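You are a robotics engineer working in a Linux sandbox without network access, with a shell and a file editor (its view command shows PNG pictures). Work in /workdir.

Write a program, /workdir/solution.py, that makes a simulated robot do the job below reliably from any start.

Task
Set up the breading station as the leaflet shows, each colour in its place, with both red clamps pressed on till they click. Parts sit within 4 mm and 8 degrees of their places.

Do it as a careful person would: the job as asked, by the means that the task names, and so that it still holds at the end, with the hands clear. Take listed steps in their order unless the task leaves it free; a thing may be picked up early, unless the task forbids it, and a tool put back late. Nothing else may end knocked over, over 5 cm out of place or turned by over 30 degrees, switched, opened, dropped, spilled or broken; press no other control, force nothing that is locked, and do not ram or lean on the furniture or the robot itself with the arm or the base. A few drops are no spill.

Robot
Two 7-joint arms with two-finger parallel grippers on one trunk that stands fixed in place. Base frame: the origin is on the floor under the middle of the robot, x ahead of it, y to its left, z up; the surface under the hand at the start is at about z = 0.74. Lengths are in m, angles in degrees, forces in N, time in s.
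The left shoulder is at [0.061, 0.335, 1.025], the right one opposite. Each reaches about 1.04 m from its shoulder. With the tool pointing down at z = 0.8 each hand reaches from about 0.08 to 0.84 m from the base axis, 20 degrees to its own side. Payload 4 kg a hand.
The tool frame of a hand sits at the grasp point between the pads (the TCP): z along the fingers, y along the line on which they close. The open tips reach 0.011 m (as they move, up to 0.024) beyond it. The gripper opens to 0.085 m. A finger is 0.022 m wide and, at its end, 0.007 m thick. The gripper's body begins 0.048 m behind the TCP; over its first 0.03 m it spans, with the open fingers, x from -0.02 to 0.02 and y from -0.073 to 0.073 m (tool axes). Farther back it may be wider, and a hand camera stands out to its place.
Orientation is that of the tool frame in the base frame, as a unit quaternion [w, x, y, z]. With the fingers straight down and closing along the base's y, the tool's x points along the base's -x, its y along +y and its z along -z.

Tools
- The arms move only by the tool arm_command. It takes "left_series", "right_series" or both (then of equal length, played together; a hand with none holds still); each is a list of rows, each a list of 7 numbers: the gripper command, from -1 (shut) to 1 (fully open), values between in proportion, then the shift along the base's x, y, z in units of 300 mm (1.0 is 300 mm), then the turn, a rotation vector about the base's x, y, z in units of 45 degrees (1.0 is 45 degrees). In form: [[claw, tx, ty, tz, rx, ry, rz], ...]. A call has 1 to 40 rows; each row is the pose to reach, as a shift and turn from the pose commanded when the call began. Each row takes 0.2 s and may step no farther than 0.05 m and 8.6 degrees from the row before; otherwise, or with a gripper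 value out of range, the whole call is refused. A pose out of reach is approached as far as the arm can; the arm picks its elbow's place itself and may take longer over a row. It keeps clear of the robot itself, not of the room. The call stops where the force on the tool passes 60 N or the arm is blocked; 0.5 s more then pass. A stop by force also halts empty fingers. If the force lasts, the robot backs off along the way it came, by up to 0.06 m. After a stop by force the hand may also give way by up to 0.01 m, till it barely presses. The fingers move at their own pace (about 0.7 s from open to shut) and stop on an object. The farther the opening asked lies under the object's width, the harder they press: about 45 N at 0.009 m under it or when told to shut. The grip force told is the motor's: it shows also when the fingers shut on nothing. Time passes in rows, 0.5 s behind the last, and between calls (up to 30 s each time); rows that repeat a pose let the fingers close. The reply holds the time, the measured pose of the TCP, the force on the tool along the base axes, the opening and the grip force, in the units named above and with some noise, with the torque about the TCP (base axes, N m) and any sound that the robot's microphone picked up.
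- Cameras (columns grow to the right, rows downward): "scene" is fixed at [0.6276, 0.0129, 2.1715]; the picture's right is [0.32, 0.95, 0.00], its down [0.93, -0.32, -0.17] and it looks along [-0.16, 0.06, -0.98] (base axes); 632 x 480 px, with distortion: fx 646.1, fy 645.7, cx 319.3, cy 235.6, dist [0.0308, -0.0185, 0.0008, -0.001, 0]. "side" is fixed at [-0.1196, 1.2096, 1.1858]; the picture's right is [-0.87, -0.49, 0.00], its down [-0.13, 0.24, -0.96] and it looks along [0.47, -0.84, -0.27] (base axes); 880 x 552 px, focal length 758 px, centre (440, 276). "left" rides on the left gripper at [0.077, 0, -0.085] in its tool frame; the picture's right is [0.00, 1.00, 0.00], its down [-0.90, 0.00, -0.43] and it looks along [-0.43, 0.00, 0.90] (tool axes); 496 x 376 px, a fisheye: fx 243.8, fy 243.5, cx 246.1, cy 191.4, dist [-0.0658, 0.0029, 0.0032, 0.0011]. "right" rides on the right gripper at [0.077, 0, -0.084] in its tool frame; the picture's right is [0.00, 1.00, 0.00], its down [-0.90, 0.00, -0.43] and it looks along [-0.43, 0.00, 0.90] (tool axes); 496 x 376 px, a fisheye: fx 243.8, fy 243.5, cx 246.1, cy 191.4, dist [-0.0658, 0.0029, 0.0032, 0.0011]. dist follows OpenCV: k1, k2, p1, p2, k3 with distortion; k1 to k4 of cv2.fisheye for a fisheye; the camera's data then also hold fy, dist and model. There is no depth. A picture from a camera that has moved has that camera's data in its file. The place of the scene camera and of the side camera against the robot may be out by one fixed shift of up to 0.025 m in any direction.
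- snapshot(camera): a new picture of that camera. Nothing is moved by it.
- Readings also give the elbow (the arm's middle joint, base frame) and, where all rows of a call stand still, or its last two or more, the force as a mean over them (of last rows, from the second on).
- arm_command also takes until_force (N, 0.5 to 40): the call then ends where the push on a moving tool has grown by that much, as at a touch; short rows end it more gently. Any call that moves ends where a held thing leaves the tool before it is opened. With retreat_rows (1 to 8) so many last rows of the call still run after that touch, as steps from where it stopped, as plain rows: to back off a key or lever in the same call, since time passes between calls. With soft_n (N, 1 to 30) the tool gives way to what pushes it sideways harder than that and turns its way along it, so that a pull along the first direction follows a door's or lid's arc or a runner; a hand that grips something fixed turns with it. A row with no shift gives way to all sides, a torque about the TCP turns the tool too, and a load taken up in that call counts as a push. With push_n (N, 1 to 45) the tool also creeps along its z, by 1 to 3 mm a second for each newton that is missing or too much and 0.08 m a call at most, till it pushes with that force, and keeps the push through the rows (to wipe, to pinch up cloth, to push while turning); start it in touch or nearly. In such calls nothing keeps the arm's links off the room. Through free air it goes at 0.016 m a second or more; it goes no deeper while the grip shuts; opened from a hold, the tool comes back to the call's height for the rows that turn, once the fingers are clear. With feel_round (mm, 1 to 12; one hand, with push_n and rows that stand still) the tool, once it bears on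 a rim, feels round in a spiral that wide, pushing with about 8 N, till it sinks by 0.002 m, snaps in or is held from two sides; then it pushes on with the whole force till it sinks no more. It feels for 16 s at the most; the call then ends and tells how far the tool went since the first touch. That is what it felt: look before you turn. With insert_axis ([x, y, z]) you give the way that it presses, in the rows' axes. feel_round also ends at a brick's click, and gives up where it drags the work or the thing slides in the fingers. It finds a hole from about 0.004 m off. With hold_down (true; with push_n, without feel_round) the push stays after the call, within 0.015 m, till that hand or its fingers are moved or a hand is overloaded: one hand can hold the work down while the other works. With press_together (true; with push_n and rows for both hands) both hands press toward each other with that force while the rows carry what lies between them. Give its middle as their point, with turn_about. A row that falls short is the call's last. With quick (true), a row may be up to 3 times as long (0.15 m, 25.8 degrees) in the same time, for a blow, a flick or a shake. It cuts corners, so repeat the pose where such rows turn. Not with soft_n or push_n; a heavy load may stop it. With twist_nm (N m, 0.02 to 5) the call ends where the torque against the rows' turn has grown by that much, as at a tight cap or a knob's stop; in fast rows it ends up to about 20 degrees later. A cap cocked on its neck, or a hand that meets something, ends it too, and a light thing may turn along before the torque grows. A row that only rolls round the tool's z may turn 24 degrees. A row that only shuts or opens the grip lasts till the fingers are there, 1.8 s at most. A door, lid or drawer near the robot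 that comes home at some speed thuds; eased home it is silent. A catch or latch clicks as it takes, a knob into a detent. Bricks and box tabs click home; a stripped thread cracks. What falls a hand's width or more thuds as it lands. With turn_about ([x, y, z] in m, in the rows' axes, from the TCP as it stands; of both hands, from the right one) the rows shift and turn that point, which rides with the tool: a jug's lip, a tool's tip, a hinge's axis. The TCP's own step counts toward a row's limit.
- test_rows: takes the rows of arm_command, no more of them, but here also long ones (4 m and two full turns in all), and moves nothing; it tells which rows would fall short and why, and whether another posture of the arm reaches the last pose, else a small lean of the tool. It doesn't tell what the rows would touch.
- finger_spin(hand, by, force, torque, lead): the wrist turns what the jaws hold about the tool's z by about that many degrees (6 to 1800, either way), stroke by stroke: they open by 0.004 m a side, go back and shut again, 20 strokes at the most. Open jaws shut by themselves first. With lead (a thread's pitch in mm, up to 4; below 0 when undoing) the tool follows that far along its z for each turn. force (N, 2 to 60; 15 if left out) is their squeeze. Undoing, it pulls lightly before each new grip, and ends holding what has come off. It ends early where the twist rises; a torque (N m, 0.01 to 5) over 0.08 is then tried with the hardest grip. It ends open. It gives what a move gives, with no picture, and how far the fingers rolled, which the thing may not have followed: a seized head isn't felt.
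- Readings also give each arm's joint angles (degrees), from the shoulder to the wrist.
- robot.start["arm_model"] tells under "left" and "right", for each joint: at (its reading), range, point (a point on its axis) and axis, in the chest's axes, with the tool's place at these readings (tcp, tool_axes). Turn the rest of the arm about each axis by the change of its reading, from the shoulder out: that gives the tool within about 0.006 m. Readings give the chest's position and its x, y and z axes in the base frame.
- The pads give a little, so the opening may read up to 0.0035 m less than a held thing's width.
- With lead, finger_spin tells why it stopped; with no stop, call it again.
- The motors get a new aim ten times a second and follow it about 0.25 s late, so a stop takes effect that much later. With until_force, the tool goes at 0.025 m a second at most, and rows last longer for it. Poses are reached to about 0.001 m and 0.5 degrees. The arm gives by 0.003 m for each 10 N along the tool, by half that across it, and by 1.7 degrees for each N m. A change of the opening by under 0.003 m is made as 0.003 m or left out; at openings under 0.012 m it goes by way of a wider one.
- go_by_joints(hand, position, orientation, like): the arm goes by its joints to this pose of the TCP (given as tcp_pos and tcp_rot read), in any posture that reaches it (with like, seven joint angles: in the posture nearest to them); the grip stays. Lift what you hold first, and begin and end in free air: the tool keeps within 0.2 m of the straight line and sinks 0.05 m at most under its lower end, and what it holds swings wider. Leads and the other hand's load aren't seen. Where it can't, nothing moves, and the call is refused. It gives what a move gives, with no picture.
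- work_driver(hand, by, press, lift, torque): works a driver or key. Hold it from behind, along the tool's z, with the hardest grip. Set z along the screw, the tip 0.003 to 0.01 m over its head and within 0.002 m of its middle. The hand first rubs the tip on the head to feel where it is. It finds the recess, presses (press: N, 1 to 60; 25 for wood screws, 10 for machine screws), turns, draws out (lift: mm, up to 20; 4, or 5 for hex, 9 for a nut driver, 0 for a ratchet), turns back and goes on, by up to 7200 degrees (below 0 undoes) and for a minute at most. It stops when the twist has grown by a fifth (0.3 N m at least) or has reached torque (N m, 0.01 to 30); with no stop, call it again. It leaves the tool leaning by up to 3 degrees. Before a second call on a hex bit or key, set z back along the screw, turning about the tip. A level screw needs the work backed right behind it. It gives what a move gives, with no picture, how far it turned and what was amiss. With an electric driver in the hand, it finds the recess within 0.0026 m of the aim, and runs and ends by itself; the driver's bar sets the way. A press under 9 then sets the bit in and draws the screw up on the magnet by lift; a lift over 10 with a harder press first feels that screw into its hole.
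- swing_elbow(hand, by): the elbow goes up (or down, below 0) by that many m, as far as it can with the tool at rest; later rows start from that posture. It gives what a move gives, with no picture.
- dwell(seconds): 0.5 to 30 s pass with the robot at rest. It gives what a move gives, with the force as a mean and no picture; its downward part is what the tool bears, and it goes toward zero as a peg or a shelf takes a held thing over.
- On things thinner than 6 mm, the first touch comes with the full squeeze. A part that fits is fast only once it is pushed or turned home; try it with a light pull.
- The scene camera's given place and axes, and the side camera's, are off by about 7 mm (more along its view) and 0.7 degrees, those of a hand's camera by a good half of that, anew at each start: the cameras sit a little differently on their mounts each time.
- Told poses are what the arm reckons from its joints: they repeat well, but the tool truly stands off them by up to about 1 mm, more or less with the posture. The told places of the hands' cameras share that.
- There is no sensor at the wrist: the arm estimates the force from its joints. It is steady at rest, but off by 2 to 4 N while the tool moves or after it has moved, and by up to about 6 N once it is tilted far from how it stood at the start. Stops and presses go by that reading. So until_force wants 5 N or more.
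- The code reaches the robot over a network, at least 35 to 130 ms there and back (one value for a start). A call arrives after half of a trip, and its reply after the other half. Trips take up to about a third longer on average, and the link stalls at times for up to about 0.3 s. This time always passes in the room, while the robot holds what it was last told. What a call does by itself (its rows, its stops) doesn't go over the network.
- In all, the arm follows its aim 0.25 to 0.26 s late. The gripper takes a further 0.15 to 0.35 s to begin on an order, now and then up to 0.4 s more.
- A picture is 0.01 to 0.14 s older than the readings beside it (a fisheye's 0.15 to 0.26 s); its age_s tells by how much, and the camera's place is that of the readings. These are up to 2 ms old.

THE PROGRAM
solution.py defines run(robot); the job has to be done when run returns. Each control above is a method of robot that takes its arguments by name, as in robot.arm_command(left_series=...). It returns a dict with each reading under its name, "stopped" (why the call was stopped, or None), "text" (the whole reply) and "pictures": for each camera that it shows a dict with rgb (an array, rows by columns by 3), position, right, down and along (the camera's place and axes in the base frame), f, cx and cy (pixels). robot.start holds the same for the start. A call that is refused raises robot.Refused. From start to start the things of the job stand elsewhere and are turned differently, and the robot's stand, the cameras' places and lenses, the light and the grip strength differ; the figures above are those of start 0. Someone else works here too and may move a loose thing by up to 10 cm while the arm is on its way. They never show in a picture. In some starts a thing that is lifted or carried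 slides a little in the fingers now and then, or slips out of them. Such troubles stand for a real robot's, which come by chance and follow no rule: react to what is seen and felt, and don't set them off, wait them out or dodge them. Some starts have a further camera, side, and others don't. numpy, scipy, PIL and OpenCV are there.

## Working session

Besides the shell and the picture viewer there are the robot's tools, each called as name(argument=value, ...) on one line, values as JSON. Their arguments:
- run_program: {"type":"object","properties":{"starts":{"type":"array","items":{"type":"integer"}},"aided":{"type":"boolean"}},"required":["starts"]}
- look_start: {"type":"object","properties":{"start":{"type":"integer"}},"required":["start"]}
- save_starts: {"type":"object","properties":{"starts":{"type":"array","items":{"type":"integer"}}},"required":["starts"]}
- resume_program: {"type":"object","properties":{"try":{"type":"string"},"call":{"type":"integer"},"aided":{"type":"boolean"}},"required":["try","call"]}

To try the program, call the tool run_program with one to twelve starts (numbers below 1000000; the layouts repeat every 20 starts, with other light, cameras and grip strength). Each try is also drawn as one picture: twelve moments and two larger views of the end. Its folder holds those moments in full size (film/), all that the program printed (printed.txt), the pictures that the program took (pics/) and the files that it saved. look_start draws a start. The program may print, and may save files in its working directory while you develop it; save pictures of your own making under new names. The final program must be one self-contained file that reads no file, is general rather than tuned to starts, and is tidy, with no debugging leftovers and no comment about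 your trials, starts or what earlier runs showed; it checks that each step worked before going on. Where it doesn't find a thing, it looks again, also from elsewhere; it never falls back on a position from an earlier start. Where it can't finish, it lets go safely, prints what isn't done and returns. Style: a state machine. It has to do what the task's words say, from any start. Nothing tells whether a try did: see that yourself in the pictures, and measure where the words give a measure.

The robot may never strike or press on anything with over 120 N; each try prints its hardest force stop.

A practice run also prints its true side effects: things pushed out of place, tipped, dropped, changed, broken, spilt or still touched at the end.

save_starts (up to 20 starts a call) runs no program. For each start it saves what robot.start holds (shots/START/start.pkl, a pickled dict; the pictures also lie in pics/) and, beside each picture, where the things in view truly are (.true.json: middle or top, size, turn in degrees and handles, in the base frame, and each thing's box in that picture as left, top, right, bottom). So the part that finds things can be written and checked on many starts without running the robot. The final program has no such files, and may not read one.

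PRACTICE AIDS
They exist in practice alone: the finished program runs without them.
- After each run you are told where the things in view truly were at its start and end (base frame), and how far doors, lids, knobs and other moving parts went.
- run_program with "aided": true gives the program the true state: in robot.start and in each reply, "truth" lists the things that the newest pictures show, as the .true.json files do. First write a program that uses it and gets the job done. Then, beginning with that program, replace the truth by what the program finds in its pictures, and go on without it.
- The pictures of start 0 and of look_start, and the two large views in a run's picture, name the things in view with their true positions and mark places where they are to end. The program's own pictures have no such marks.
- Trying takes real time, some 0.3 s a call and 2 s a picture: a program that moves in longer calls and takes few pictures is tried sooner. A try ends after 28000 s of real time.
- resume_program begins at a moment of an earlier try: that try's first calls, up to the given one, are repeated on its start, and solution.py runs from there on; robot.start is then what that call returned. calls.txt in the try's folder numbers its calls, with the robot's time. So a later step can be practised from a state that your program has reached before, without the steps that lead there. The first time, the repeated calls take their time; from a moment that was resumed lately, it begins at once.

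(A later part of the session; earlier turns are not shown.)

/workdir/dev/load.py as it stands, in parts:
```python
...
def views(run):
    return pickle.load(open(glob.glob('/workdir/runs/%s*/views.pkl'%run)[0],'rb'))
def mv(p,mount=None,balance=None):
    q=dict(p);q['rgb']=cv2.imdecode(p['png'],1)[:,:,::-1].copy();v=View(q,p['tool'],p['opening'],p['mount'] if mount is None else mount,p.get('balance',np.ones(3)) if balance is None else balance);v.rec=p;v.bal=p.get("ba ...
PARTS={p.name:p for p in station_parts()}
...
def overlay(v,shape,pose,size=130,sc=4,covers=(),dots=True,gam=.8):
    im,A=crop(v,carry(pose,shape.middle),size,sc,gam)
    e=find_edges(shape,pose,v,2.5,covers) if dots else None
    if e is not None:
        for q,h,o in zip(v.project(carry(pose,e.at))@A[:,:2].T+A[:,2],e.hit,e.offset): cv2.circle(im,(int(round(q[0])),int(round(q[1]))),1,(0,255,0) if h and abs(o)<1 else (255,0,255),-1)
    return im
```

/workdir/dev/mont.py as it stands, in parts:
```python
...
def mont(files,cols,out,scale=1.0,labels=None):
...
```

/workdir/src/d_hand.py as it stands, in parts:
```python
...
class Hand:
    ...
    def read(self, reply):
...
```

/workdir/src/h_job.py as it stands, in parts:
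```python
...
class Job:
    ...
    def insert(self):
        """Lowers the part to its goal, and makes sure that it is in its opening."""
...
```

```bash
cd /workdir; cat src/h_job.py
```

```text
# ------------------------------------------------------------------------------ the state machine

class State(Enum):
    SURVEY = auto()
    FIND_BASE = auto()
    CHOOSE = auto()
    SEARCH = auto()
    APPROACH = auto()
    GRASP = auto()
    CARRY = auto()
    INSERT = auto()
    PRESS = auto()
    RELEASE = auto()
    PUT_BACK = auto()
    INSPECT = auto()
    REVIEW = auto()
    FINISH = auto()


class Job:
    TOUCH = 8           # the force at which a careful move stops, in N
    SETBACKS = 14       # how many a part may have before the job is given up

    def __init__(self, robot):
        self.hands = [Hand(robot, "left"), Hand(robot, "right")]
        self.bench = Bench()
        self.hand = None        # the hand at work; the other one is parked
        self.part = None
        self.plan = None
        self.views = []         # of the part, on the way to it
        self.origin = None      # where the held part was taken from
        self.first_hold = None  # its pose in the tool's frame when the fingers shut
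        self.hold = None        # and its pose in that frame now
        self.jams = 0           # how often it has missed its opening
        self.base_seen = False  # the base has been looked for since the part was taken
        self.surveys = 0

    def run(self):
        state = State.SURVEY
        while state:
            state = getattr(self, state.name.lower())()

    def setback(self, why, then):
        print(f"{self.part.name}: {why}")
        self.part.setbacks += 1
        if self.part.setbacks < self.SETBACKS:
            return then
        if self.part.setbacks == self.SETBACKS and self.hold is not None:
            return State.PUT_BACK
        return State.FINISH

    # Moving and looking

    def travel(self, hand, target, land=True):
        """Goes over whatever is in between, no higher than that takes, and down to a pose."""
        points, held = hand_points(round(max(hand.asked, hand.opening), 3)), None
        hand.mend_posture(empty=self.hold is None)
        if self.hold is not None:
            points, held = np.concatenate([points, carry(self.hold, self.part.shape.points)]), self.part
        obstacles = self.bench.obstacles(held, wary=True)
        way, _ = hand.swing(hand.pose, hand.roll(), target)
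        ends = np.array([way[0][2, 3], target[2, 3]])
        for height in np.arange(min(ends.min(), 1.1), 1.12, 0.012):
            lifts = np.linspace(*np.maximum(height - ends, 0), len(way))
            over = [hand.within_reach(shift(z=lift) @ pose) for lift, pose in zip(lifts, way)]
            if all(obstacles.clearance(carry(pose, points)) > 0.02 for pose in over):
                break
        return hand.move(*over, *[target] * land)

    def use(self, hand):
        """Puts a hand to work, with the other one out of its way."""
        if hand is not self.hand:
            self.park(self.hands[hand is self.hands[0]])
        self.hand = hand

    def park(self, hand):
        self.travel(hand, hand.upright((0.25, 0.72 * hand.side, 1.04), np.clip(hand.roll(), -90, 90)))

    def tour(self, stops):
        """Pictures from a row of viewpoints, each a point, the wrist's roll, a pitch and a distance."""
        views = []
        for stop in stops:
            pose = self.hand.within_reach(raised(self.hand.viewpoint(*stop), 0.91), 0.02)
            self.travel(self.hand, pose, land=False)
            views.append(self.hand.look())
        return views

    def tour_base(self, stops):
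        """A tour whose points are given in mm in the base's frame."""
        return self.tour([(carry(self.bench.base.pose, np.array(at) * MM), *rest) for at, *rest in stops])

    def glance(self, hover):
        """A picture from beside a hovering pose, to see what shows only edge-on from there."""
        sides = [shift(z=0.03) @ hover @ shift(y=y) for y in (-0.06, 0.06)]
        side = min(sides, key=lambda pose: abs(norm(self.hand.wrist(pose)) - 0.45))
        self.travel(self.hand, side, land=False)
        return self.hand.look()

    def scan(self, middle, turned=0):
        """Looks at an area from four sides, notes what stands there, and gives the pictures."""
        corners = ((-70, -50, 100), (-70, 50, 40), (70, 50, -40), (70, -50, -100))
        frame = shift(*middle, TRAY_FLOOR) @ turn(Z, turned)
        views = self.tour([(carry(frame, (x * MM, y * MM, 0.03)), roll, 12, 0.27) for x, y, roll in corners])
        overhead = Overhead(views, middle, 0.28)
        self.bench.identify(overhead)
        return overhead

    def see_hold(self):
        """Finds how the part sits in the fingers; gives the picture, or None if they are empty."""
        part, hand = self.part, self.hand
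        part.pose = hand.pose @ self.hold
        view = hand.look()
        if hand.opening < self.plan.grasp.width / 2:
            return None
        pads = hand.pose @ shift(z=finger_reach(hand.opening) - 0.01)
        pads = pads @ turn(Y, np.degrees(np.arctan2(-pads[2, 0], -pads[2, 2])))
        plays = (0.3, 0.5, 0.3, 0.7, 0.5, 0.7), (2, 0.3, 6, 0.7, 3, 0.7), (6, 1, 8, 3, 10, 4)
        fit = fit_near(part.shape, hand.pose @ self.first_hold, [view], plays, self.bench.solids(part),
                       pads, part.pose)
        if fit.support > 0.45:
            part.pose, self.hold = fit.pose, inverse(hand.pose) @ fit.pose
        return view

    def over_goal(self, height):
        return shift(z=height) @ self.plan.goal.pose @ inverse(self.hold)

    def let_go(self):
        hand = self.hand
        self.hold = None
        hand.grip(self.plan.grasp.opening)
        hand.move(hand.pose @ shift(z=-0.02), pace=7 * MM, settle=0)
        hand.move(hand.pose @ shift(z=0.02 - HOVER))

    def set_down(self):
        self.hand.move(shift(z=-0.4) @ self.hand.pose, pace=5 * MM, until_force=self.TOUCH)
        self.part.pose = self.hand.pose @ self.hold
        self.let_go()

    def dropped(self):
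        self.let_go()
        return self.setback("it is not in the fingers", State.SEARCH)

    def withdraw(self, why):
        self.jams += 1
        clear = self.over_goal(self.plan.goal.mouth + 0.01)
        self.hand.move(raised(self.hand.pose, clear[2, 3]), pace=6 * MM)
        return self.setback(why, self.retry())

    def retry(self):
        """Another try with the held part; after a few, it is to be taken anew in another way."""
        if self.jams < 4:
            return State.CARRY
        self.part.bar(self.hand, self.plan.grasp)
        return State.PUT_BACK

    def judge(self, pose, views):
        """Notes whether the part is in its place; if not, gives the state that mends that."""
        if not self.bench.find_at(self.part, pose, views):
            return self.setback("not seen in its place", State.SEARCH)
        if not self.bench.check_seat(self.part):
            return self.setback("not properly in its place", State.CHOOSE)
        return None

    # The states

    def survey(self):
        """Checks each hand's camera against the base, and finds the parts on that hand's side."""
        bench = self.bench
        stops = ((0, 130, -15, 0.3), (120, 110, 22, 0.19), (0, 60, 25, 0.24), (-120, 0, 20, 0.19),
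                 (0, -30, -15, 0.3), (110, -70, 15, 0.21), (-110, -120, 22, 0.21), (0, -135, 0, 0.27))
        self.surveys += 1
        if self.surveys > 6:
            print("The cameras could not be checked against the base.")
            return State.FINISH
        for hand in self.hands:
            if not hand.calibrated:
                self.use(hand)
                if bench.base.pose is None:
                    return State.FIND_BASE
                views = self.tour_base([((x, 0, DECK), *rest) for x, *rest in stops])
                hand.calibrated = bench.calibrate(views)
                if not hand.calibrated:
                    return State.FIND_BASE
                hand.balance = bench.colour_balance(views)
                self.scan((0.48, bench.base.pose[1, 3] + 0.35 * hand.side))
        return State.CHOOSE

    def find_base(self):
        """Looks for the base from one viewpoint after another."""
        self.base_seen = True
        x, y = (0.5, 0.05) if self.bench.base.pose is None else self.bench.base.pose[:2, 3]
        for aside, roll in ((0, 120), (0, 30), (-0.12, -30), (0.12, -110), (-0.25, 100), (0.25, 0)):
            point = np.array([x, y + aside, TABLE])
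            view, = self.tour([(point, roll, 15, 0.36)])
            if self.bench.find_base(view, point):
                return State.SURVEY if self.hold is None else State.CARRY
        print("The base was not found.")
        return State.FINISH if self.hold is None else self.setback("nowhere to put it", State.PUT_BACK)

    def choose(self):
        """Plans the next move for the first step that is not complete."""
        waiting = self.bench.loose()
        if not waiting:
            return State.REVIEW
        if any(part.setbacks >= self.SETBACKS for part in waiting):
            return State.FINISH
        due = [part for part in waiting if part.step == waiting[0].step]
        for self.part in waiting:
            if self.part.pose is None and (self.part in due or not self.part.setbacks):
                return State.SEARCH
        self.plan = Planner(self.bench, self.hands, self.hand).next_plan(due)
        self.part = self.plan.part if self.plan else min(due, key=lambda part: part.setbacks)
        return State.APPROACH if self.plan else self.setback("no way to take it", State.SEARCH)

    def search(self):
        """Looks for the part in one area after another."""
        part, bench = self.part, self.bench
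        part.lose()
        for middle in bench.areas(part):
            self.use(self.hands[int(middle[1] < 0)])
            bench.hunt(part, self.scan(middle, turned=25 * (part.setbacks % 3 - 1)))
            if part.merit > SURE_FIT:
                break
        if part.pose is None:
            part.setbacks += 4
            return self.setback("not found", State.CHOOSE)
        bench.check_seat(part)
        return State.CHOOSE

    def approach(self):
        """Brings the hand over the part, and makes sure that it is still there."""
        part, grasp, hand = self.part, self.plan.grasp, self.plan.hand
        self.use(hand)
        planned, back = part.pose, grasp.pose @ shift(z=-HOVER)
        take, put, up = planned @ grasp.pose, self.plan.goal.pose @ grasp.pose, shift(z=0.07)
        hand.mend_posture()
        if not hand.can_pass([planned @ back, take, up @ take, up @ put, put]):
            part.bar(hand, grasp)
            return State.CHOOSE
        hand.asked = grasp.opening
        self.views = [self.glance(planned @ back)]
        if not self.bench.track(part, self.views):
            return self.setback("not where it was", State.SEARCH)
        if not self.travel(hand, part.pose @ back):
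            part.bar(hand, grasp)
            return self.setback("the hand did not get there", State.CHOOSE)
        self.views.append(hand.look())
        if not self.bench.track(part, self.views):
            return self.setback("not where it was", State.SEARCH)
        distance, angle = gap(take, part.pose @ grasp.pose)
        if distance > 5 * MM or angle > 8:
            return self.setback("it has moved", State.CHOOSE)
        return State.GRASP

    def grasp(self):
        """Goes down around the part, looks once more, shuts the fingers and lifts it a little."""
        part, grasp, hand = self.part, self.plan.grasp, self.hand
        take = part.pose @ grasp.pose
        hand.move(take @ shift(z=-0.04), settle=1)
        hand.move(take, pace=5 * MM, until_force=self.TOUCH)
        if not self.bench.track(part, self.views + [hand.look()]):
            self.let_go()
            return self.setback("not between the fingers", State.SEARCH)
        distance, angle = gap(hand.pose, part.pose @ grasp.pose)
        if distance > 4 * MM or angle > 6:
            part.bar(hand, grasp)
            self.let_go()
            return self.setback("the fingers did not get round it", State.CHOOSE)
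        if distance > 0.7 * MM or angle > 1:
            hand.move(part.pose @ grasp.pose, until_force=self.TOUCH)
        hand.grip(0.0)
        if abs(hand.opening - grasp.width) > min(4 * MM, grasp.width * 0.7):
            self.let_go()
            return self.setback("the fingers did not shut on it", State.SEARCH)
        self.origin, self.jams, self.base_seen, part.snapped = part.pose, 0, False, False
        self.first_hold = self.hold = inverse(hand.pose) @ part.pose
        hand.move(shift(z=0.03) @ hand.pose, pace=6 * MM)
        if not self.see_hold():
            return self.dropped()
        if gap(self.hold, self.first_hold)[0] > 7 * MM and not part.rack:
            return self.setback("it has slid in the fingers", State.PUT_BACK)
        return State.CARRY

    def carry(self):
        """Brings the part just over its goal, checking its hold and the holder on the way."""
        hand, goal, bench = self.hand, self.plan.goal, self.bench
        arrived = self.travel(hand, self.over_goal(goal.mouth + 0.04))
        for closer in (True, False):
            view = self.see_hold()
            if not view:
                return self.dropped()
            if not arrived:
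                self.jams += 2
                return self.setback("the hand did not get there", self.retry())
            if goal.holder is bench.base:
                in_doubt = not bench.track_holder(goal.holder, [view]) or self.jams > 1
                if in_doubt and not self.base_seen:
                    return State.FIND_BASE
            if goal.holder is bench.block and not bench.track_holder(goal.holder, [view]):
                bench.block.pose = None
                return self.setback("the block is not where it was", State.PUT_BACK)
            if closer:
                hand.move(self.over_goal(goal.mouth + 0.02), settle=0)
                hand.move(self.over_goal(goal.mouth + 6 * MM), pace=5 * MM, until_force=self.TOUCH)
        return State.INSERT

    def insert(self):
        """Lowers the part to its goal, and makes sure that it is in its opening."""
        part, hand, goal = self.part, self.hand, self.plan.goal
        hand.clicked = False
        hand.move(self.over_goal(goal.mouth + 3 * MM), settle=1, until_force=self.TOUCH)
        hand.move(self.over_goal(0 if goal.mouth else -1.5 * MM), pace=2.5 * MM, until_force=self.TOUCH)
        if not goal.mouth:
            return State.RELEASE
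        allowed = min(0.45 * goal.mouth, 9 * MM)
        if self.jams and hand.pose[2, 3] - self.over_goal(0)[2, 3] > allowed:
            hand.feel_in(self.TOUCH, 1 + self.jams)
        if not self.see_hold():
            return self.dropped()
        if part.pose[2, 3] - goal.pose[2, 3] > allowed or gap(part.pose, goal.pose)[1] > 10:
            return self.withdraw("it did not go in")
        return State.PRESS if part.snaps else State.RELEASE

    def press(self):
        """Presses a clamp down, gently at first, till it clicks."""
        hand = self.hand
        for force in (20, 40):
            if not hand.clicked:
                hand.move(shift(z=-0.03) @ hand.pose, pace=1.5 * MM, settle=0, until_force=force)
                hand.ease()
        if not hand.clicked:
            hand.feel_in(45, 1)
        self.part.snapped = hand.clicked
        return State.RELEASE if hand.clicked else self.withdraw("it did not click")

    def release(self):
        """Lets the part go at its goal."""
        part, hand, goal = self.part, self.hand, self.plan.goal
        if part.bias and not goal.detour:
            hand.move(shift(*part.bias * goal.pose[:3, 1]) @ hand.pose, settle=1)
        part.pose = hand.pose @ self.hold
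        self.let_go()
        if goal.holder is not self.bench.table:
            part.barred.clear()
        return self.setback("set down to be taken anew", State.CHOOSE) if goal.detour else State.INSPECT

    def put_back(self):
        """Makes the place that the held part came from its goal; failing that, sets it down."""
        if self.plan.goal.holder is self.bench.table:
            self.set_down()
            return self.setback("set down where it was held", State.SEARCH)
        in_rack = self.part.rack and lean(self.origin) < 15
        self.plan.goal = Goal(self.bench.table, self.origin, self.part.mouth if in_rack else 0, 1)
        self.jams = 0
        return State.CARRY

    def inspect(self):
        """Checks from two sides that the part has come to rest in its place."""
        views = [self.hand.look()]
        views.append(self.glance(self.hand.pose))
        self.bench.track_holder(self.bench.base, views)
        return self.judge(self.plan.goal.pose, views) or State.CHOOSE

    def review(self):
        """Checks the whole station once more."""
        bench = self.bench
        self.use(self.hand)
        stops = ((110, 40, 15), (0, 100, 20), (-110, 0, 15), (0, -100, 20))
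        views = self.tour_base([((x, 20, SHOULDER), roll, pitch, 0.26) for x, roll, pitch in stops])
        bench.track_holder(bench.base, views)
        for self.part in bench.parts:
            state = self.judge(bench.base.pose @ self.part.seat, views)
            if state:
                return state
        return State.FINISH

    def finish(self):
        """Sets down whatever is still held, takes the hands away and reports."""
        if self.hold is not None:
            self.set_down()
        for hand in self.hands:
            self.park(hand)
        left = [part.name for part in self.bench.loose()]
        print("Not done: " + ", ".join(left) if left else "The breading station is set up.")


def run(robot):
    Job(robot).run()
```

```bash
cd /workdir; cat src/d_hand.py src/z_dev.py; for s in 403 410 411 412; do wc -l runs/012_start$s/log.txt; tail -n 2 runs/012_start$s/log.txt | cut -c1-200; done
```

```text
# ---------------------------------------------------------------------------------------- hands

DOWN = turn(Y, 180)
CAMERA = shift(0.077, 0, -0.085) @ turn(Y, -25.5)
FULL_OPENING = 0.085


def route(poses, pace=30 * MM):
    """The poses after the first, with steps put in between that are short enough for one row."""
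    rows = []
    for start, end in zip(poses, poses[1:]):
        way, spin = end[:3, 3] - start[:3, 3], turn_between(start, end)
        count = int(np.ceil(max(norm(way) / pace, norm(spin) / 7.5, 1e-6)))
        for share in np.arange(1, count + 1) / count:
            rows.append(turn(spin, share) @ start)
            rows[-1][:3, 3] = start[:3, 3] + share * way
    return rows


def sweep(start, end, turns):
    """Poses along a straight line that tip the shortest way, and spin about their own z by the
    least angle and so many full turns."""
    axis, way = np.cross(start[:3, 2], end[:3, 2]), end[:3, 3] - start[:3, 3]
    tip = unit(axis) * np.degrees(np.arctan2(norm(axis), start[:3, 2] @ end[:3, 2]))
    spin = heading(inverse(turn(tip, 1) @ start) @ end) + 360 * turns
    count = int(max(norm(way) / 0.028, np.hypot(spin, norm(tip)) / 7)) + 1
    poses = []
    for share in np.arange(count + 1) / count:
        poses.append(turn(tip, share) @ start @ turn(Z, share * spin))
        poses[-1][:3, 3] = start[:3, 3] + share * way
    return poses


def raised(pose, height):
    return shift(z=max(0.0, height - pose[2, 3])) @ pose


class Hand:
    """One arm with its gripper and camera."""

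    UPPER_ARM, FOREARM, WRIST = 0.42, 0.314, 0.31
    NEAREST, FARTHEST = 0.255, 0.715    # the wrist's working range, from the shoulder
    AHEAD = 0.14                        # how far it stays in front of the shoulders

    def __init__(self, robot, name):
        self.robot, self.name = robot, name
        self.side = 1 if name == "left" else -1
        self.shoulder = np.add(robot.start["chest position"], robot.start["arm_model"][name]["point"][1])
        self.mount, self.balance = np.eye(4), np.ones(3)
        self.calibrated = False
        self.clicked = False
        self.asked = FULL_OPENING
        self.read(robot.start)

    # Orders to the robot

    def read(self, reply):
        w, *xyz = reply[f"{self.name}_tcp_rot"]
        self.pose = shift(*reply[f"{self.name}_tcp_pos"])
        self.pose[:3, :3] = Rotation.from_quat([*xyz, w]).as_matrix()
        self.opening = float(np.clip(reply[f"{self.name}_gripper_width"], 0, FULL_OPENING))
        self.joints = reply[f"{self.name}_joint angles"]
        self.elbow = np.array(reply[f"{self.name}_elbow"]) - self.shoulder
        self.force = np.array(reply[f"{self.name}_contact_force"])
        heard = reply["text"].partition("heard")[2]
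        self.clicked |= "snap" in heard or "click" in heard

    def order(self, control, **arguments):
        """Runs one of the robot's controls, and tells whether it was neither refused nor stopped."""
        try:
            reply = control(**arguments)
        except self.robot.Refused as refusal:
            print(f"The {self.name} arm's order was refused: {refusal}")
            return False
        self.read(reply)
        return not reply["stopped"]

    def look(self):
        reply = self.robot.snapshot(camera=self.name)
        return View(reply["pictures"][self.name], self.pose, self.opening, self.mount, self.balance)

    def series(self, poses):
        """The rows for the poses; their turns run on past half a turn."""
        rows, spin = [], np.zeros(3)
        for pose in poses:
            short = turn_between(self.pose, pose)
            spin = min(short, short - 360 * unit(short), key=lambda option: norm(option - spin))
            rows.append((2 * self.asked / FULL_OPENING - 1, *(pose[:3, 3] - self.pose[:3, 3]) / 0.3,
                         *spin / 45))
        return {f"{self.name}_series": np.array(rows).tolist()}

    def follow(self, poses, settle=2, **options):
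        """Goes through the poses, one to a row, and tells whether it got to the last."""
        poses = list(poses) + [poses[-1]] * settle
        while poses:
            batch = list(itertools.takewhile(lambda pose: gap(self.pose, pose)[1] < 165, poses[:40]))
            if not self.order(self.robot.arm_command, **self.series(batch), **options):
                return False
            distance, angle = gap(self.pose, batch[-1])
            if distance > 0.01 or angle > 4:
                return False
            poses = poses[len(batch):]
        return True

    def move(self, *poses, pace=30 * MM, **options):
        return self.follow(route([self.pose, *poses], pace), **options)

    def can_pass(self, stations):
        """Asks the robot whether the arm gets from here to these poses, one after the other."""
        poses, roll = [self.pose], self.roll()
        for station in stations:
            way, roll = self.swing(poses[-1], roll, station)
            poses += [self.within_reach(pose) for pose in way[8:-1:8]] + [station]
        try:
            return "short" not in self.robot.test_rows(**self.series(poses[1:]))["text"]
        except self.robot.Refused:
            return True

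    def grip(self, opening):
        self.asked = min(opening, FULL_OPENING)
        self.follow([self.pose], settle=1)

    def ease(self):
        """Gives way till the tool barely presses."""
        for _ in range(8):
            if norm(self.force) > 8:
                self.follow([shift(*(0.25 * MM * self.force)) @ self.pose], settle=1)

    def feel_in(self, force, width):
        """Feels round for the opening under what it holds, and presses that down into it."""
        self.follow([self.pose], push_n=force, feel_round=width, insert_axis=[0, 0, -1])
        self.ease()

    def mend_posture(self, empty=True):
        """Raises the elbow if the hand is empty, and undoes a flip of the shoulder or the wrist."""
        if empty and self.high_elbow(self.pose)[2] - self.elbow[2] > 0.025:
            self.order(self.robot.swing_elbow, hand=self.name, by=0.3)
        if self.joints[1] < 0 or self.joints[5] < -25:
            self.untwist()

    def untwist(self):
        """Rises clear of everything, and goes back to the usual posture."""
        self.move(self.within_reach(raised(self.pose, 1.08), 0.02))
        pose = self.upright((0.4, 0.45 * self.side, 1.08), 0)
        like = [-self.side * self.bearing(pose[:3, 3]), 10, 0, 85, 0, 85, 0]
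        *xyz, w = Rotation.from_matrix(pose[:3, :3]).as_quat().tolist()
        self.order(self.robot.go_by_joints, hand=self.name, position=pose[:3, 3].tolist(),
                   orientation=[w, *xyz], like=np.array(like).tolist())

    # What the arm can do

    def bearing(self, point):
        return np.degrees(np.arctan2(*(point - self.shoulder)[1::-1]))

    def wrist(self, pose):
        """The wrist's place for a pose of the tool, from the shoulder."""
        return pose[:3, 3] - self.WRIST * pose[:3, 2] - self.shoulder

    def high_elbow(self, pose):
        """The elbow's highest place for a pose of the tool, from the shoulder."""
        wrist = self.wrist(pose)
        span = norm(wrist)
        ahead = wrist / span
        along = min(self.UPPER_ARM, (self.UPPER_ARM ** 2 - self.FOREARM ** 2 + span ** 2) / (2 * span))
        return along * ahead + np.sqrt(self.UPPER_ARM ** 2 - along ** 2) * unit(Z - ahead[2] * ahead)

    def forearm(self, pose):
        """The forearm's direction for a pose of the tool, and the direction that is up from it."""
        wrist = self.wrist(pose)
        ahead, level = unit(wrist - self.high_elbow(pose)), unit(wrist * (1, 1, 0))
        return ahead, (ahead @ level) * Z - ahead[2] * level

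    def roll_at(self, pose):
        """The wrist's roll for a pose of the tool. Near a straight wrist the elbow gives way."""
        ahead, up = self.forearm(pose)
        x, y, _ = (ahead + 0.35 * up) @ pose[:3, :3]
        return np.degrees(np.arctan2(-y, x))

    def roll(self):
        """The roll that the wrist would have with the elbow up; it may exceed half a turn."""
        now = self.side * self.joints[6]
        return now + wrap(self.roll_at(self.pose) - now)

    def strain(self, *poses):
        """How near the poses come to the arm's limits: 0 is at ease, infinite is beyond them."""
        worst = 0.0
        for pose in poses:
            wrist, span = self.wrist(pose), norm(self.wrist(pose))
            if not (self.NEAREST < span < self.FARTHEST and wrist[0] > self.AHEAD):
                return np.inf
            straight, upward = np.dot(self.forearm(pose), pose[:3, 2])
            bend = np.degrees(np.arccos(straight))
            if bend > 108 or upward > 0.25:
                return np.inf
            limits = ((span, 0.65, self.FARTHEST), (span, 0.35, self.NEAREST),
                      (wrist[0], 0.24, self.AHEAD), (-self.side * wrist[1], 0.45, 0.7),
                      (abs(self.roll_at(pose)), 130, 200), (bend, 35, 0), (bend, 92, 112),
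                      (upward, -0.25, 0.25))
            worst = max(worst, sum(2 * min(1, max(0, (value - easy) / (hard - easy))) ** 2
                                   for value, easy, hard in limits))
        return worst

    def within_reach(self, pose, margin=0.0):
        """The pose, moved level as far as it takes for the arm to reach it with its elbow ahead."""
        wrist = self.wrist(pose)
        way = np.array([max(wrist[0], self.AHEAD), wrist[1]])
        nearest, farthest = (np.sqrt(max(span ** 2 - wrist[2] ** 2, 0.0))
                             for span in (self.NEAREST + margin, self.FARTHEST - margin))
        upright = 0.06 + np.sqrt(max(self.FOREARM ** 2 - (self.UPPER_ARM - wrist[2]) ** 2, 0.0))
        level = min(max(norm(way), nearest, upright), farthest)
        return shift(*(level * unit(way) - wrist[:2])) @ pose

    def swing(self, start, roll, end):
        """Poses from one to another, the way round that the wrist allows, and its roll at the end."""
        options = []
        for turns in (0, -1, 1):
            way = sweep(start, end, turns)
            final = roll + wrap(np.diff([self.roll_at(pose) for pose in way])).sum()
            options.append((max(abs(final), 186), abs(final - roll), way, final))
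        return min(options, key=lambda option: option[:2])[2:]

    def upright(self, point, roll):
        """The pose at a point in which the tool points down and the wrist has that roll."""
        return shift(*point) @ turn(Z, self.bearing(point) + 180 - roll) @ DOWN

    def viewpoint(self, point, roll, pitch, distance):
        """A pose of the tool from which the camera looks at a point."""
        pose = self.upright(point, roll) @ turn(Y, pitch - 25.5) @ shift(z=-distance)
        return self.within_reach(pose @ inverse(CAMERA), 0.03)


# ---- dev wrapper
import pickle as _pk, time as _time, traceback as _tb
_LOG = open("log.txt", "w") if __name__ != "offline" else None
_VIEWS = []
_J = {}
def _log(*a): print(*a, file=_LOG, flush=True)
def _fmt(T): return 'None' if T is None else '[%.1f %.1f %.1f] h%.1f l%.1f' % (*(T[:3, 3] * 1000), heading(T), lean(T))
def _tfmt(T): return '[%.1f %.1f %.1f] h%.0f l%.0f' % (*(T[:3, 3] * 1000), heading(T @ DOWN), lean(T @ DOWN))
def _ffmt(f): return '%s sup %.2f n %d col %.2f merit %.2f' % (_fmt(f.pose), f.support, f.count, f.colour, f.merit)
_print = print
def print(*a, **k):
    _print(*a, **k)
    if 'file' not in k: _print('##', *a, file=_LOG, flush=True)
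class _Robot:
    def __init__(s, r): s._r = r; s.start = r.start; s.n = 0; s.Refused = r.Refused
    def __getattr__(s, name):
        def call(**k):
            s.n += 1
            d = getattr(s._r, name)(**k)
            if name == 'snapshot':
                j = _J['job']; h = j.hands[k['camera'] == 'right']; p = dict(d['pictures'][k['camera']])
                p['png'] = cv2.imencode('.jpg', p.pop('rgb')[:, :, ::-1], [1, 97, cv2.IMWRITE_JPEG_SAMPLING_FACTOR, cv2.IMWRITE_JPEG_SAMPLING_FACTOR_444])[1]
                p.update(tool=h.pose, opening=h.opening, hand=h.name, mount=h.mount.copy(), balance=h.balance, call=s.n, state=_J.get('state'), part=j.part and j.part.name,
                         hold=j.hold, first_hold=j.first_hold, index=j.part and j.bench.parts.index(j.part), base=j.bench.base.pose, block=j.bench.block.pose, parts=[(q.pose, q.merit, q.stand, q.placed, q.seat, q.snapped) for q in j.bench.parts], trays=[t.pose for t in j.bench.trays], truth=d.get('truth'))
                _VIEWS.append(p); _log('   %d view %d' % (s.n, len(_VIEWS) - 1))
            elif name == 'arm_command':
                n = [q for q in k if q.endswith('series')][0][:-7]; rows = k[n + '_series']
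                opt = {a: b for a, b in k.items() if not a.endswith('series')}
                extra = [l for l in d['text'].split('\n') if not l.startswith(('left_', 'right_', 't:', 'chest')) and l.strip() and 'joints allow' not in l and not l.startswith('stopped')]
                _log('   %d t%.0f %s %d rows %s -> %s F%s w%.1f j%s %s %s' % (s.n, d['t'], n[0], len(rows), opt or '', d[n + '_tcp_pos'], d[n + '_contact_force'], d[n + '_gripper_width'] * 1000,
                     np.round(d[n + '_joint angles']).astype(int).tolist(), ('STOPPED ' + str(d['stopped'])[:75]) if d['stopped'] else '', ' | '.join(extra)[:400]))
            elif name == 'test_rows': _log('   %d %s %s' % (s.n, name, d['text'][:300]))
            else: _log('   %d %s %s j%s %s' % (s.n, name, k.get('hand'), np.round(d[k['hand'] + '_joint angles']).astype(int).tolist(), d['stopped'] or ''))
            return d
        return call
def _wrap(cls, name, after):
    f = getattr(cls, name)
    def g(self, *a, **k):
        r = f(self, *a, **k); after(self, r, *a, **k); return r
    setattr(cls, name, g)
def _state(name):
    f = getattr(Job, name)
    def g(self):
        _J['state'] = name; _log('==', name, self.part.name if self.part else '', 'real %.0f' % (_time.time() - _J['t0'])); return f(self)
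    setattr(Job, name, g)
for _s in State: _state(_s.name.lower())
_FITS = []
_refine = refine
def refine(*a, **k):
    f = _refine(*a, **k); _FITS.append(f); return f
_fit_near = fit_near
def fit_near(shape, guess, *a, **k):
    n = len(_FITS); f = _fit_near(shape, guess, *a, **k); kept = _FITS[n]
    axes = a[3] if len(a) > 3 else shift(*carry(guess, shape.middle))
    e = inverse(axes) @ f.pose @ inverse(guess) @ axes
    _log('      fit', 'kept' if f is kept else 'FREED (kept %.2f)' % kept.support, _ffmt(f), 'sh', (e[:3, 3] * 1000).round(1), 'tn', Rotation.from_matrix(e[:3, :3]).as_rotvec(degrees=True).round(1), 'tries', len(_FITS) - n)
    return f
_wrap(Bench, 'track', lambda s, r, part, *a, **k: _log('   track', part.name, r, 'newest %.2f n %d' % (_FITS[-1].support, _FITS[-1].count)))
_wrap(Bench, 'track_holder', lambda s, r, h, *a, **k: _log('   holder', h.name, r))
_wrap(Bench, 'colour_balance', lambda s, r, v: _log('   balance', r.round(3)))
def _off(s, part):
    m = shift(*part.shape.middle); d, a = gap(part.pose @ m, s.base.pose @ part.seat @ m); return '%.1f mm %.1f deg' % (d * 1000, a if part.shape.spin else lean(part.pose))
_wrap(Bench, 'check_seat', lambda s, r, part: _log('   seat', part.name, r, _off(s, part)))
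_wrap(Bench, 'find_base', lambda s, r, *a, **k: _log('   find base', r, _ffmt(max(_FITS[-4:], key=lambda f: f.support))))
_wrap(Bench, 'calibrate', lambda s, r, v: _log('   calibrate', r, _ffmt(_FITS[-1]), (v[0].mount[:3, 3] * 1000).round(2), (Rotation.from_matrix(v[0].mount[:3, :3]).as_rotvec() * 1000).round(1)))
_wrap(Bench, 'identify', lambda s, r, *a, **k: _log('   identify missing:', [p.name for p in s.parts if p.pose is None], 'trays', [_fmt(t.pose) for t in s.trays], 'block', _fmt(s.block.pose)))
_wrap(Bench, 'try_poses', lambda s, r, part, *a, **k: [_log('   found', part.name, _ffmt(f)) for f in _FITS[-90:] if f.pose is part.pose])
_wrap(Planner, 'next_plan', lambda s, r, *a, **k: _log('   plan', r and '%s %s %s cost %.2f grasp %s goal %s %s detour %.1f' % (r.part.name, _fmt(r.part.pose), r.hand.name, s.cost, _tfmt(r.grasp.pose), r.goal.holder.name, _fmt(r.goal.pose), r.goal.detour)))
def run(robot):
    _J['t0'] = _time.time()
    j = _J['job'] = Job(_Robot(robot))
    try:
        _dev_setup(j)
        j.run()
    except Exception:
        print(_tb.format_exc())
    finally:
        _pk.dump(_VIEWS, open('views.pkl', 'wb'))
def _dev_setup(j): pass
33 runs/012_start403/log.txt
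   26 t48 l 14 rows  -> [0.5529, 0.51, 0.9374] F[-0.5, -0.1, 0.3] w85.1 j[5, 31, 32, 91, -11, 53, -32]  
   27 view 11
43 runs/012_start410/log.txt
   found black shaker [589.0 379.5 744.2] h-1.2 l0.3 sup 0.91 n 274 col 0.86 merit 0.91
   found purple shaker [500.2 378.1 744.0] h-7.7 l0.3 sup 0.85 n 287 col 0.98 merit 0.85
41 runs/012_start411/log.txt
   found black shaker [566.6 323.0 744.3] h2.0 l0.1 sup 0.91 n 273 col 0.88 merit 0.91
   found purple shaker [500.5 327.5 744.2] h-5.2 l0.1 sup 0.85 n 298 col 0.94 merit 0.85
41 runs/012_start412/log.txt
   found black shaker [630.9 373.6 743.9] h1.1 l0.2 sup 0.95 n 203 col 0.96 merit 0.95
   found purple shaker [517.6 384.9 744.2] h0.2 l0.2 sup 0.83 n 287 col 0.96 merit 0.83
```

```bash
cd /workdir; for s in 403 410 411 412; do grep -h "real" runs/012_start$s/log.txt | tail -1; cat runs/012_start$s/printed.txt | head -5; done; grep -n "^##\|plan \|found orange" runs/012_start413/log.txt | cut -c1-170 | sed -n 1,75p
```

```text
== survey  real 17
== survey  real 32
== survey  real 16
== survey  real 18
95:   found orange spoon [411.9 -219.0 763.0] h-161.1 l92.5 sup 0.88 n 224 col 0.42 merit 0.74
96:   found orange spoon [411.9 -219.0 763.0] h-161.1 l92.5 sup 0.88 n 224 col 0.42 merit 0.74
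107:   found orange spoon [411.8 -218.9 760.9] h-162.6 l90.8 sup 0.87 n 290 col 0.47 merit 0.77
110:   plan yellow pan [517.9 517.1 743.8] h179.3 l0.2 left cost 0.45 grasp [-48.9 0.0 41.5] h90 l5 goal base [409.6 21.4 759.4] h93.4 l0.1 detour 0.0
162:   plan white pan [404.1 518.2 743.4] h179.5 l0.7 left cost 0.64 grasp [-48.9 0.0 41.5] h-90 l5 goal base [394.7 269.5 760.1] h-86.7 l0.0 detour 0.0
190:## white pan: it is not in the fingers
204:   plan white pan [423.5 514.2 743.3] h179.6 l0.1 left cost 0.58 grasp [49.6 -2.9 49.2] h90 l11 goal base [394.7 269.5 760.1] h93.3 l0.0 detour 0.0
256:   plan blue pan [290.6 519.3 742.4] h-0.6 l1.8 left cost 0.93 grasp [0.0 62.1 49.5] h180 l5 goal base [401.8 145.4 759.8] h-86.6 l0.1 detour 0.0
307:   plan grid [306.2 -129.4 743.8] h0.0 l0.5 left cost 0.17 grasp [-0.0 -0.0 42.6] h45 l0 goal base [401.6 145.8 764.2] h93.3 l0.0 detour 0.0
358:   plan orange spoon [411.8 -218.9 760.9] h-162.6 l90.8 left cost 12.55 grasp [15.8 15.8 77.9] h-135 l60 goal spoon block [385.0 -216.4 744.5] h15.0 l0.0 detour 6.2
365:## orange spoon: not where it was
378:   found orange spoon [411.9 -218.9 761.1] h-161.7 l91.5 sup 0.89 n 240 col 0.35 merit 0.68
379:   found orange spoon [411.9 -218.9 761.1] h-161.5 l91.5 sup 0.89 n 240 col 0.35 merit 0.68
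389:   found orange spoon [411.9 -218.9 761.1] h-161.5 l91.5 sup 0.89 n 240 col 0.35 merit 0.68
402:   found orange spoon [558.1 129.4 764.6] h25.4 l80.6 sup 0.81 n 89 col 0.50 merit 0.74
411:   found orange spoon [558.1 129.4 764.6] h25.4 l80.6 sup 0.81 n 89 col 0.50 merit 0.74
412:   found orange spoon [558.1 129.4 764.6] h25.4 l80.6 sup 0.81 n 89 col 0.50 merit 0.74
446:   found orange spoon [412.5 -219.1 761.4] h162.7 l92.0 sup 0.82 n 102 col 0.60 merit 0.82
449:   plan orange spoon [412.5 -219.1 761.4] h162.7 l92.0 left cost 11.38 grasp [5.8 21.6 77.9] h-105 l60 goal spoon block [385.1 -216.0 744.4] h-14.8 l0.1 detour 5.0
458:## orange spoon: not where it was
472:   found orange spoon [412.1 -218.9 762.7] h150.3 l92.0 sup 0.78 n 257 col 0.47 merit 0.69
473:   found orange spoon [412.1 -218.9 762.7] h150.3 l92.0 sup 0.78 n 257 col 0.47 merit 0.69
494:   found orange spoon [492.8 125.0 774.3] h-4.9 l85.9 sup 0.84 n 75 col 0.50 merit 0.68
503:   found orange spoon [492.8 125.0 774.3] h-4.9 l85.9 sup 0.84 n 75 col 0.50 merit 0.68
547:   found orange spoon [410.2 -217.7 759.9] h1.8 l88.6 sup 0.73 n 226 col 0.57 merit 0.71
548:   found orange spoon [410.4 -217.8 760.1] h-0.4 l88.6 sup 0.72 n 226 col 0.60 merit 0.72
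551:   plan orange spoon [410.4 -217.8 760.1] h-0.4 l88.6 right cost 11.63 grasp [-15.8 -15.8 77.9] h-135 l60 goal spoon block [383.9 -216.6 744.1] h-119.6 l0.1 detour 5.
571:## orange spoon: not between the fingers
582:   found orange spoon [411.8 -218.9 761.8] h-161.4 l91.7 sup 0.85 n 266 col 0.28 merit 0.58
583:   found orange spoon [411.8 -218.9 761.9] h-161.4 l91.8 sup 0.85 n 266 col 0.28 merit 0.58
593:   found orange spoon [411.8 -218.9 761.9] h-161.4 l91.8 sup 0.85 n 266 col 0.28 merit 0.58
595:   found orange spoon [411.9 -218.7 760.8] h142.3 l91.8 sup 0.79 n 185 col 0.38 merit 0.63
596:   found orange spoon [411.5 -218.9 759.1] h-161.4 l89.8 sup 0.84 n 215 col 0.35 merit 0.64
607:   found orange spoon [411.5 -218.9 759.1] h-161.4 l89.8 sup 0.84 n 215 col 0.35 merit 0.64
609:   found orange spoon [542.1 332.1 769.5] h-7.2 l83.7 sup 0.91 n 82 col 0.61 merit 0.89
612:   plan grid [419.7 -129.0 743.7] h0.1 l0.3 left cost 0.22 grasp [0.0 -0.0 42.6] h120 l0 goal base [408.7 22.0 764.0] h93.3 l0.0 detour 0.0
664:   plan grid [534.3 -129.4 743.7] h0.0 l0.4 left cost 0.31 grasp [-2.5 0.0 42.4] h180 l10 goal base [394.6 269.1 764.0] h93.4 l0.0 detour 0.0
715:   plan clamp [274.8 -217.6 743.2] h2.5 l0.5 left cost 2.70 grasp [0.0 -0.0 34.6] h180 l0 goal base [398.1 208.0 800.1] h93.3 l0.0 detour 0.0
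769:   plan clamp [335.4 -243.6 743.5] h89.9 l1.4 left cost 3.43 grasp [6.0 0.0 34.6] h0 l0 goal base [405.3 84.1 799.7] h93.3 l0.0 detour 0.0
823:   plan yellow sign [449.6 -243.9 744.2] h90.0 l0.5 right cost 0.37 grasp [2.5 -0.0 78.4] h180 l10 goal base [493.9 27.2 759.7] h93.3 l0.0 detour 0.0
835:## yellow sign: it has moved
837:   plan yellow sign [450.4 -245.7 744.0] h89.9 l7.7 right cost 0.18 grasp [0.0 -0.0 78.6] h180 l0 goal base [493.9 27.2 759.7] h93.3 l0.0 detour 0.0
889:   plan blue sign [560.0 -243.3 744.0] h90.0 l0.4 right cost 0.23 grasp [-2.5 0.0 78.4] h180 l10 goal base [487.1 150.1 760.0] h93.4 l0.0 detour 0.0
940:   plan white sign [505.3 -243.9 744.0] h90.0 l0.3 left cost 0.96 grasp [5.0 0.0 77.7] h0 l20 goal base [479.8 274.0 759.8] h93.4 l0.0 detour 0.0
995:   plan purple shaker [403.1 402.7 744.5] h0.7 l0.3 left cost 0.11 grasp [0.0 -0.0 82.0] h165 l0 goal base [526.0 153.1 759.6] h3.3 l0.0 detour 0.0
1046:   plan None
1047:## blue shaker: no way to take it
1061:   plan None
1062:## black shaker: no way to take it
1077:   plan None
1078:## blue shaker: no way to take it
1093:   plan None
1094:## black shaker: no way to take it
1110:   plan None
1111:## blue shaker: no way to take it
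1129:   plan None
1130:## black shaker: no way to take it
1145:   plan None
1146:## blue shaker: no way to take it
1162:   plan None
1163:## black shaker: no way to take it
1178:   plan None
1179:## blue shaker: no way to take it
1195:   plan None
1196:## black shaker: no way to take it
1212:   plan None
1213:## blue shaker: no way to take it
1229:   plan None
1230:## black shaker: no way to take it
1245:   plan None
1246:## blue shaker: no way to take it
1262:   plan None
1263:## black shaker: no way to take it
1278:   plan None
1279:## blue shaker: no way to take it
```

```bash
cd /workdir; sed -n '358,460p' runs/012_start413/log.txt | grep -v " rows " | cut -c1-175 | head -70; cat shots/13/*left*.true.json 2>/dev/null | head -c 300; ls shots/13
```

```text
   plan orange spoon [411.8 -218.9 760.9] h-162.6 l90.8 left cost 12.55 grasp [15.8 15.8 77.9] h-135 l60 goal spoon block [385.0 -216.4 744.5] h15.0 l0.0 detour 6.2
== approach orange spoon real 1826
   203 test_rows every row is in reach
   205 view 78
      fit kept [411.8 -218.6 759.9] h-162.3 l90.4 sup 0.88 n 61 col 0.17 merit 0.48 sh [-0.4  0.6 -0.5] tn [ 0.2 -0.4  0.4] tries 1
   track orange spoon False newest 0.88 n 61
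## orange spoon: not where it was
== search orange spoon real 1836
   206 swing_elbow left j[26, 53, -14, 64, -20, 75, 96] 
   209 view 79
   211 view 80
   213 view 81
   215 view 82
   identify missing: ['orange spoon'] trays ['[403.7 478.0 740.0] h-0.4 l0.2', '[420.1 -180.5 740.0] h-0.0 l0.0'] block [385.2 -243.2 744.3] h89.9 l0.0
   found orange spoon [411.9 -218.9 761.1] h-161.7 l91.5 sup 0.89 n 240 col 0.35 merit 0.68
   found orange spoon [411.9 -218.9 761.1] h-161.5 l91.5 sup 0.89 n 240 col 0.35 merit 0.68
   218 view 83
   220 view 84
   222 view 85
   224 view 86
   found orange spoon [411.9 -218.9 761.1] h-161.5 l91.5 sup 0.89 n 240 col 0.35 merit 0.68
   identify missing: [] trays ['[403.7 478.0 740.0] h-0.4 l0.2', '[420.0 -180.5 740.1] h-0.0 l0.0'] block [385.0 -243.4 744.2] h90.0 l0.0
   225 swing_elbow right j[3, 26, -4, 95, -11, 63, 112] 
   228 view 87
   230 view 88
   232 view 89
   234 view 90
   identify missing: [] trays ['[403.7 478.0 740.0] h-0.4 l0.2', '[420.0 -180.5 740.1] h-0.0 l0.0'] block [385.0 -243.4 744.2] h90.0 l0.0
   found orange spoon [558.1 129.4 764.6] h25.4 l80.6 sup 0.81 n 89 col 0.50 merit 0.74
   236 view 91
   238 view 92
   240 view 93
   242 view 94
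   found orange spoon [558.1 129.4 764.6] h25.4 l80.6 sup 0.81 n 89 col 0.50 merit 0.74
   found orange spoon [558.1 129.4 764.6] h25.4 l80.6 sup 0.81 n 89 col 0.50 merit 0.74
   identify missing: [] trays ['[420.0 -180.5 740.1] h-0.0 l0.0', '[403.4 478.2 740.0] h-0.7 l0.0'] block [385.0 -243.4 744.2] h90.0 l0.0
   243 swing_elbow left j[13, 25, 26, 99, 1, 61, -101] 
   246 view 95
   248 view 96
   250 view 97
   252 view 98
   identify missing: [] trays ['[403.4 478.2 740.0] h-0.7 l0.0', '[420.2 -180.4 740.0] h-0.0 l0.0'] block [385.4 -242.7 744.4] h89.9 l0.0
   255 view 99
   257 view 100
   259 view 101
   261 view 102
   identify missing: [] trays ['[403.4 478.2 740.0] h-0.7 l0.0', '[420.2 -180.2 740.0] h0.1 l0.1'] block [385.3 -243.9 744.2] h90.1 l0.0
   262 swing_elbow right j[12, 32, -17, 86, -3, 65, 104] 
   265 view 103
   267 view 104
   269 view 105
   271 view 106
   identify missing: [] trays ['[403.4 478.2 740.0] h-0.7 l0.0', '[420.1 -180.6 740.0] h0.0 l0.1'] block [385.2 -243.0 744.4] h90.2 l0.1
   found orange spoon [412.5 -219.1 761.4] h162.7 l92.0 sup 0.82 n 102 col 0.60 merit 0.82
   seat orange spoon False 198.5 mm 133.4 deg
== choose orange spoon real 2576
   plan orange spoon [412.5 -219.1 761.4] h162.7 l92.0 left cost 11.38 grasp [5.8 21.6 77.9] h-105 l60 goal spoon block [385.1 -216.0 744.4] h-14.8 l0.1 detour 5.0
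== approach orange spoon real 2579
   273 test_rows every row is in reach
   276 view 107
      fit kept [411.6 -218.0 760.3] h161.7 l91.3 sup 0.92 n 53 col 0.17 merit 0.50 sh [ 0.3  0.1 -0.4] tn [ 0.8 -0.1 -1.4] tries 1
   track orange spoon False newest 0.92 n 53
## orange spoon: not where it was
== search orange spoon real 2614
   277 swing_elbow left j[26, 48, -11, 76, -27, 64, 105] 
pics
start.pkl
```

```bash
cd /workdir; sed -n '548,612p' runs/012_start413/log.txt | cut -c1-175 | grep -v "rows  ->"; cat dev/mont.py
```

```text
   found orange spoon [410.4 -217.8 760.1] h-0.4 l88.6 sup 0.72 n 226 col 0.60 merit 0.72
   seat orange spoon False 200.9 mm 117.1 deg
== choose orange spoon real 3346
   plan orange spoon [410.4 -217.8 760.1] h-0.4 l88.6 right cost 11.63 grasp [-15.8 -15.8 77.9] h-135 l60 goal spoon block [383.9 -216.6 744.1] h-119.6 l0.1 detour 5.8
== approach orange spoon real 3350
   352 test_rows every row is in reach
   354 view 140
      fit kept [412.4 -219.1 759.6] h3.6 l88.3 sup 0.58 n 90 col 0.72 merit 0.58 sh [-0.5  0.5 -0. ] tn [1.  0.7 2.7] tries 14
   track orange spoon True newest 0.61 n 90
   356 view 141
      fit kept [412.3 -219.0 760.3] h4.8 l89.1 sup 0.60 n 179 col 0.76 merit 0.60 sh [-0.2  0.1 -0.2] tn [0.  1.5 0.1] tries 14
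   track orange spoon True newest 0.56 n 89
== grasp orange spoon real 3389
   358 t1238 r 10 rows {'until_force': 8} -> [0.458, -0.1564, 0.7841] F[1.5, 1.6, 2.8] w29.9 j[36, 54, 6, 81, 9, 72, 16]  
   359 view 142
      fit kept [412.4 -218.9 760.5] h5.9 l89.2 sup 0.55 n 267 col 0.77 merit 0.55 sh [-0.1  0.2  0.2] tn [0.6 0.9 0.1] tries 14
   track orange spoon False newest 0.50 n 88
## orange spoon: not between the fingers
== search orange spoon real 3403
   364 view 143
   366 view 144
   368 view 145
   370 view 146
   identify missing: ['orange spoon'] trays ['[437.7 165.7 740.0] h93.7 l0.0', '[404.1 478.4 739.7] h-0.7 l0.2', '[420.1 -180.6 740.1] h-0.0 l0.1'] block [385.2 -242.8 744.2] 
   found orange spoon [411.8 -218.9 761.8] h-161.4 l91.7 sup 0.85 n 266 col 0.28 merit 0.58
   found orange spoon [411.8 -218.9 761.9] h-161.4 l91.8 sup 0.85 n 266 col 0.28 merit 0.58
   373 view 147
   375 view 148
   377 view 149
   379 view 150
   found orange spoon [411.8 -218.9 761.9] h-161.4 l91.8 sup 0.85 n 266 col 0.28 merit 0.58
   identify missing: [] trays ['[437.7 165.7 740.0] h93.7 l0.0', '[404.1 478.4 739.7] h-0.7 l0.2', '[420.1 -180.5 740.1] h-0.0 l0.1'] block [385.0 -243.3 744.2] h90.1 l0.0
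   found orange spoon [411.9 -218.7 760.8] h142.3 l91.8 sup 0.79 n 185 col 0.38 merit 0.63
   found orange spoon [411.5 -218.9 759.1] h-161.4 l89.8 sup 0.84 n 215 col 0.35 merit 0.64
   383 view 151
   385 view 152
   387 view 153
   389 view 154
   found orange spoon [411.5 -218.9 759.1] h-161.4 l89.8 sup 0.84 n 215 col 0.35 merit 0.64
   identify missing: [] trays ['[437.7 165.7 740.0] h93.7 l0.0', '[404.1 478.4 739.7] h-0.7 l0.2', '[420.1 -180.5 740.1] h-0.0 l0.1'] block [385.0 -243.3 744.2] h90.1 l0.0
   found orange spoon [542.1 332.1 769.5] h-7.2 l83.7 sup 0.91 n 82 col 0.61 merit 0.89
   seat orange spoon False 275.9 mm 110.1 deg
== choose orange spoon real 3707
   plan grid [419.7 -129.0 743.7] h0.1 l0.3 left cost 0.22 grasp [0.0 -0.0 42.6] h120 l0 goal base [408.7 22.0 764.0] h93.3 l0.0 detour 0.0
import cv2,numpy as np,sys
def mont(files,cols,out,scale=1.0,labels=None):
    ims=[cv2.imread(f) if isinstance(f,str) else f for f in files]
    ims=[cv2.resize(i,None,fx=scale,fy=scale,interpolation=cv2.INTER_CUBIC if scale>1 else cv2.INTER_AREA) for i in ims]
    h=max(i.shape[0] for i in ims);w=max(i.shape[1] for i in ims)
    rows=(len(ims)+cols-1)//cols
    M=np.zeros((rows*h,cols*w,3),np.uint8)
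    for k,i in enumerate(ims):
        i=i.copy()
        if labels: cv2.putText(i,str(labels[k]),(5,20),0,0.6,(0,255,0),2)
        M[k//cols*h:k//cols*h+i.shape[0],k%cols*w:k%cols*w+i.shape[1]]=i
    cv2.imwrite(out,M)
```

```bash
cd /workdir; export OMP_NUM_THREADS=1 OPENBLAS_NUM_THREADS=1; cat > dev/t50.py <<'E'
import sys; sys.path.insert(0,'/workdir/dev')
exec(open('/workdir/dev/load.py').read())
V=views('012_start413')
S=PARTS['orange spoon'].shape
ims=[]
for i in (78,79,80,81,82,107,140,141,142):
    v=mv(V[i]); pose=V[i]['parts'][-1][0]
    if pose is None: pose=V[78]['parts'][-1][0]
    ims.append(overlay(v,S,pose,size=200,sc=2))
mont(ims,3,'/workdir/view/a.png')
E
python dev/t50.py
```

```text
(no output)
```

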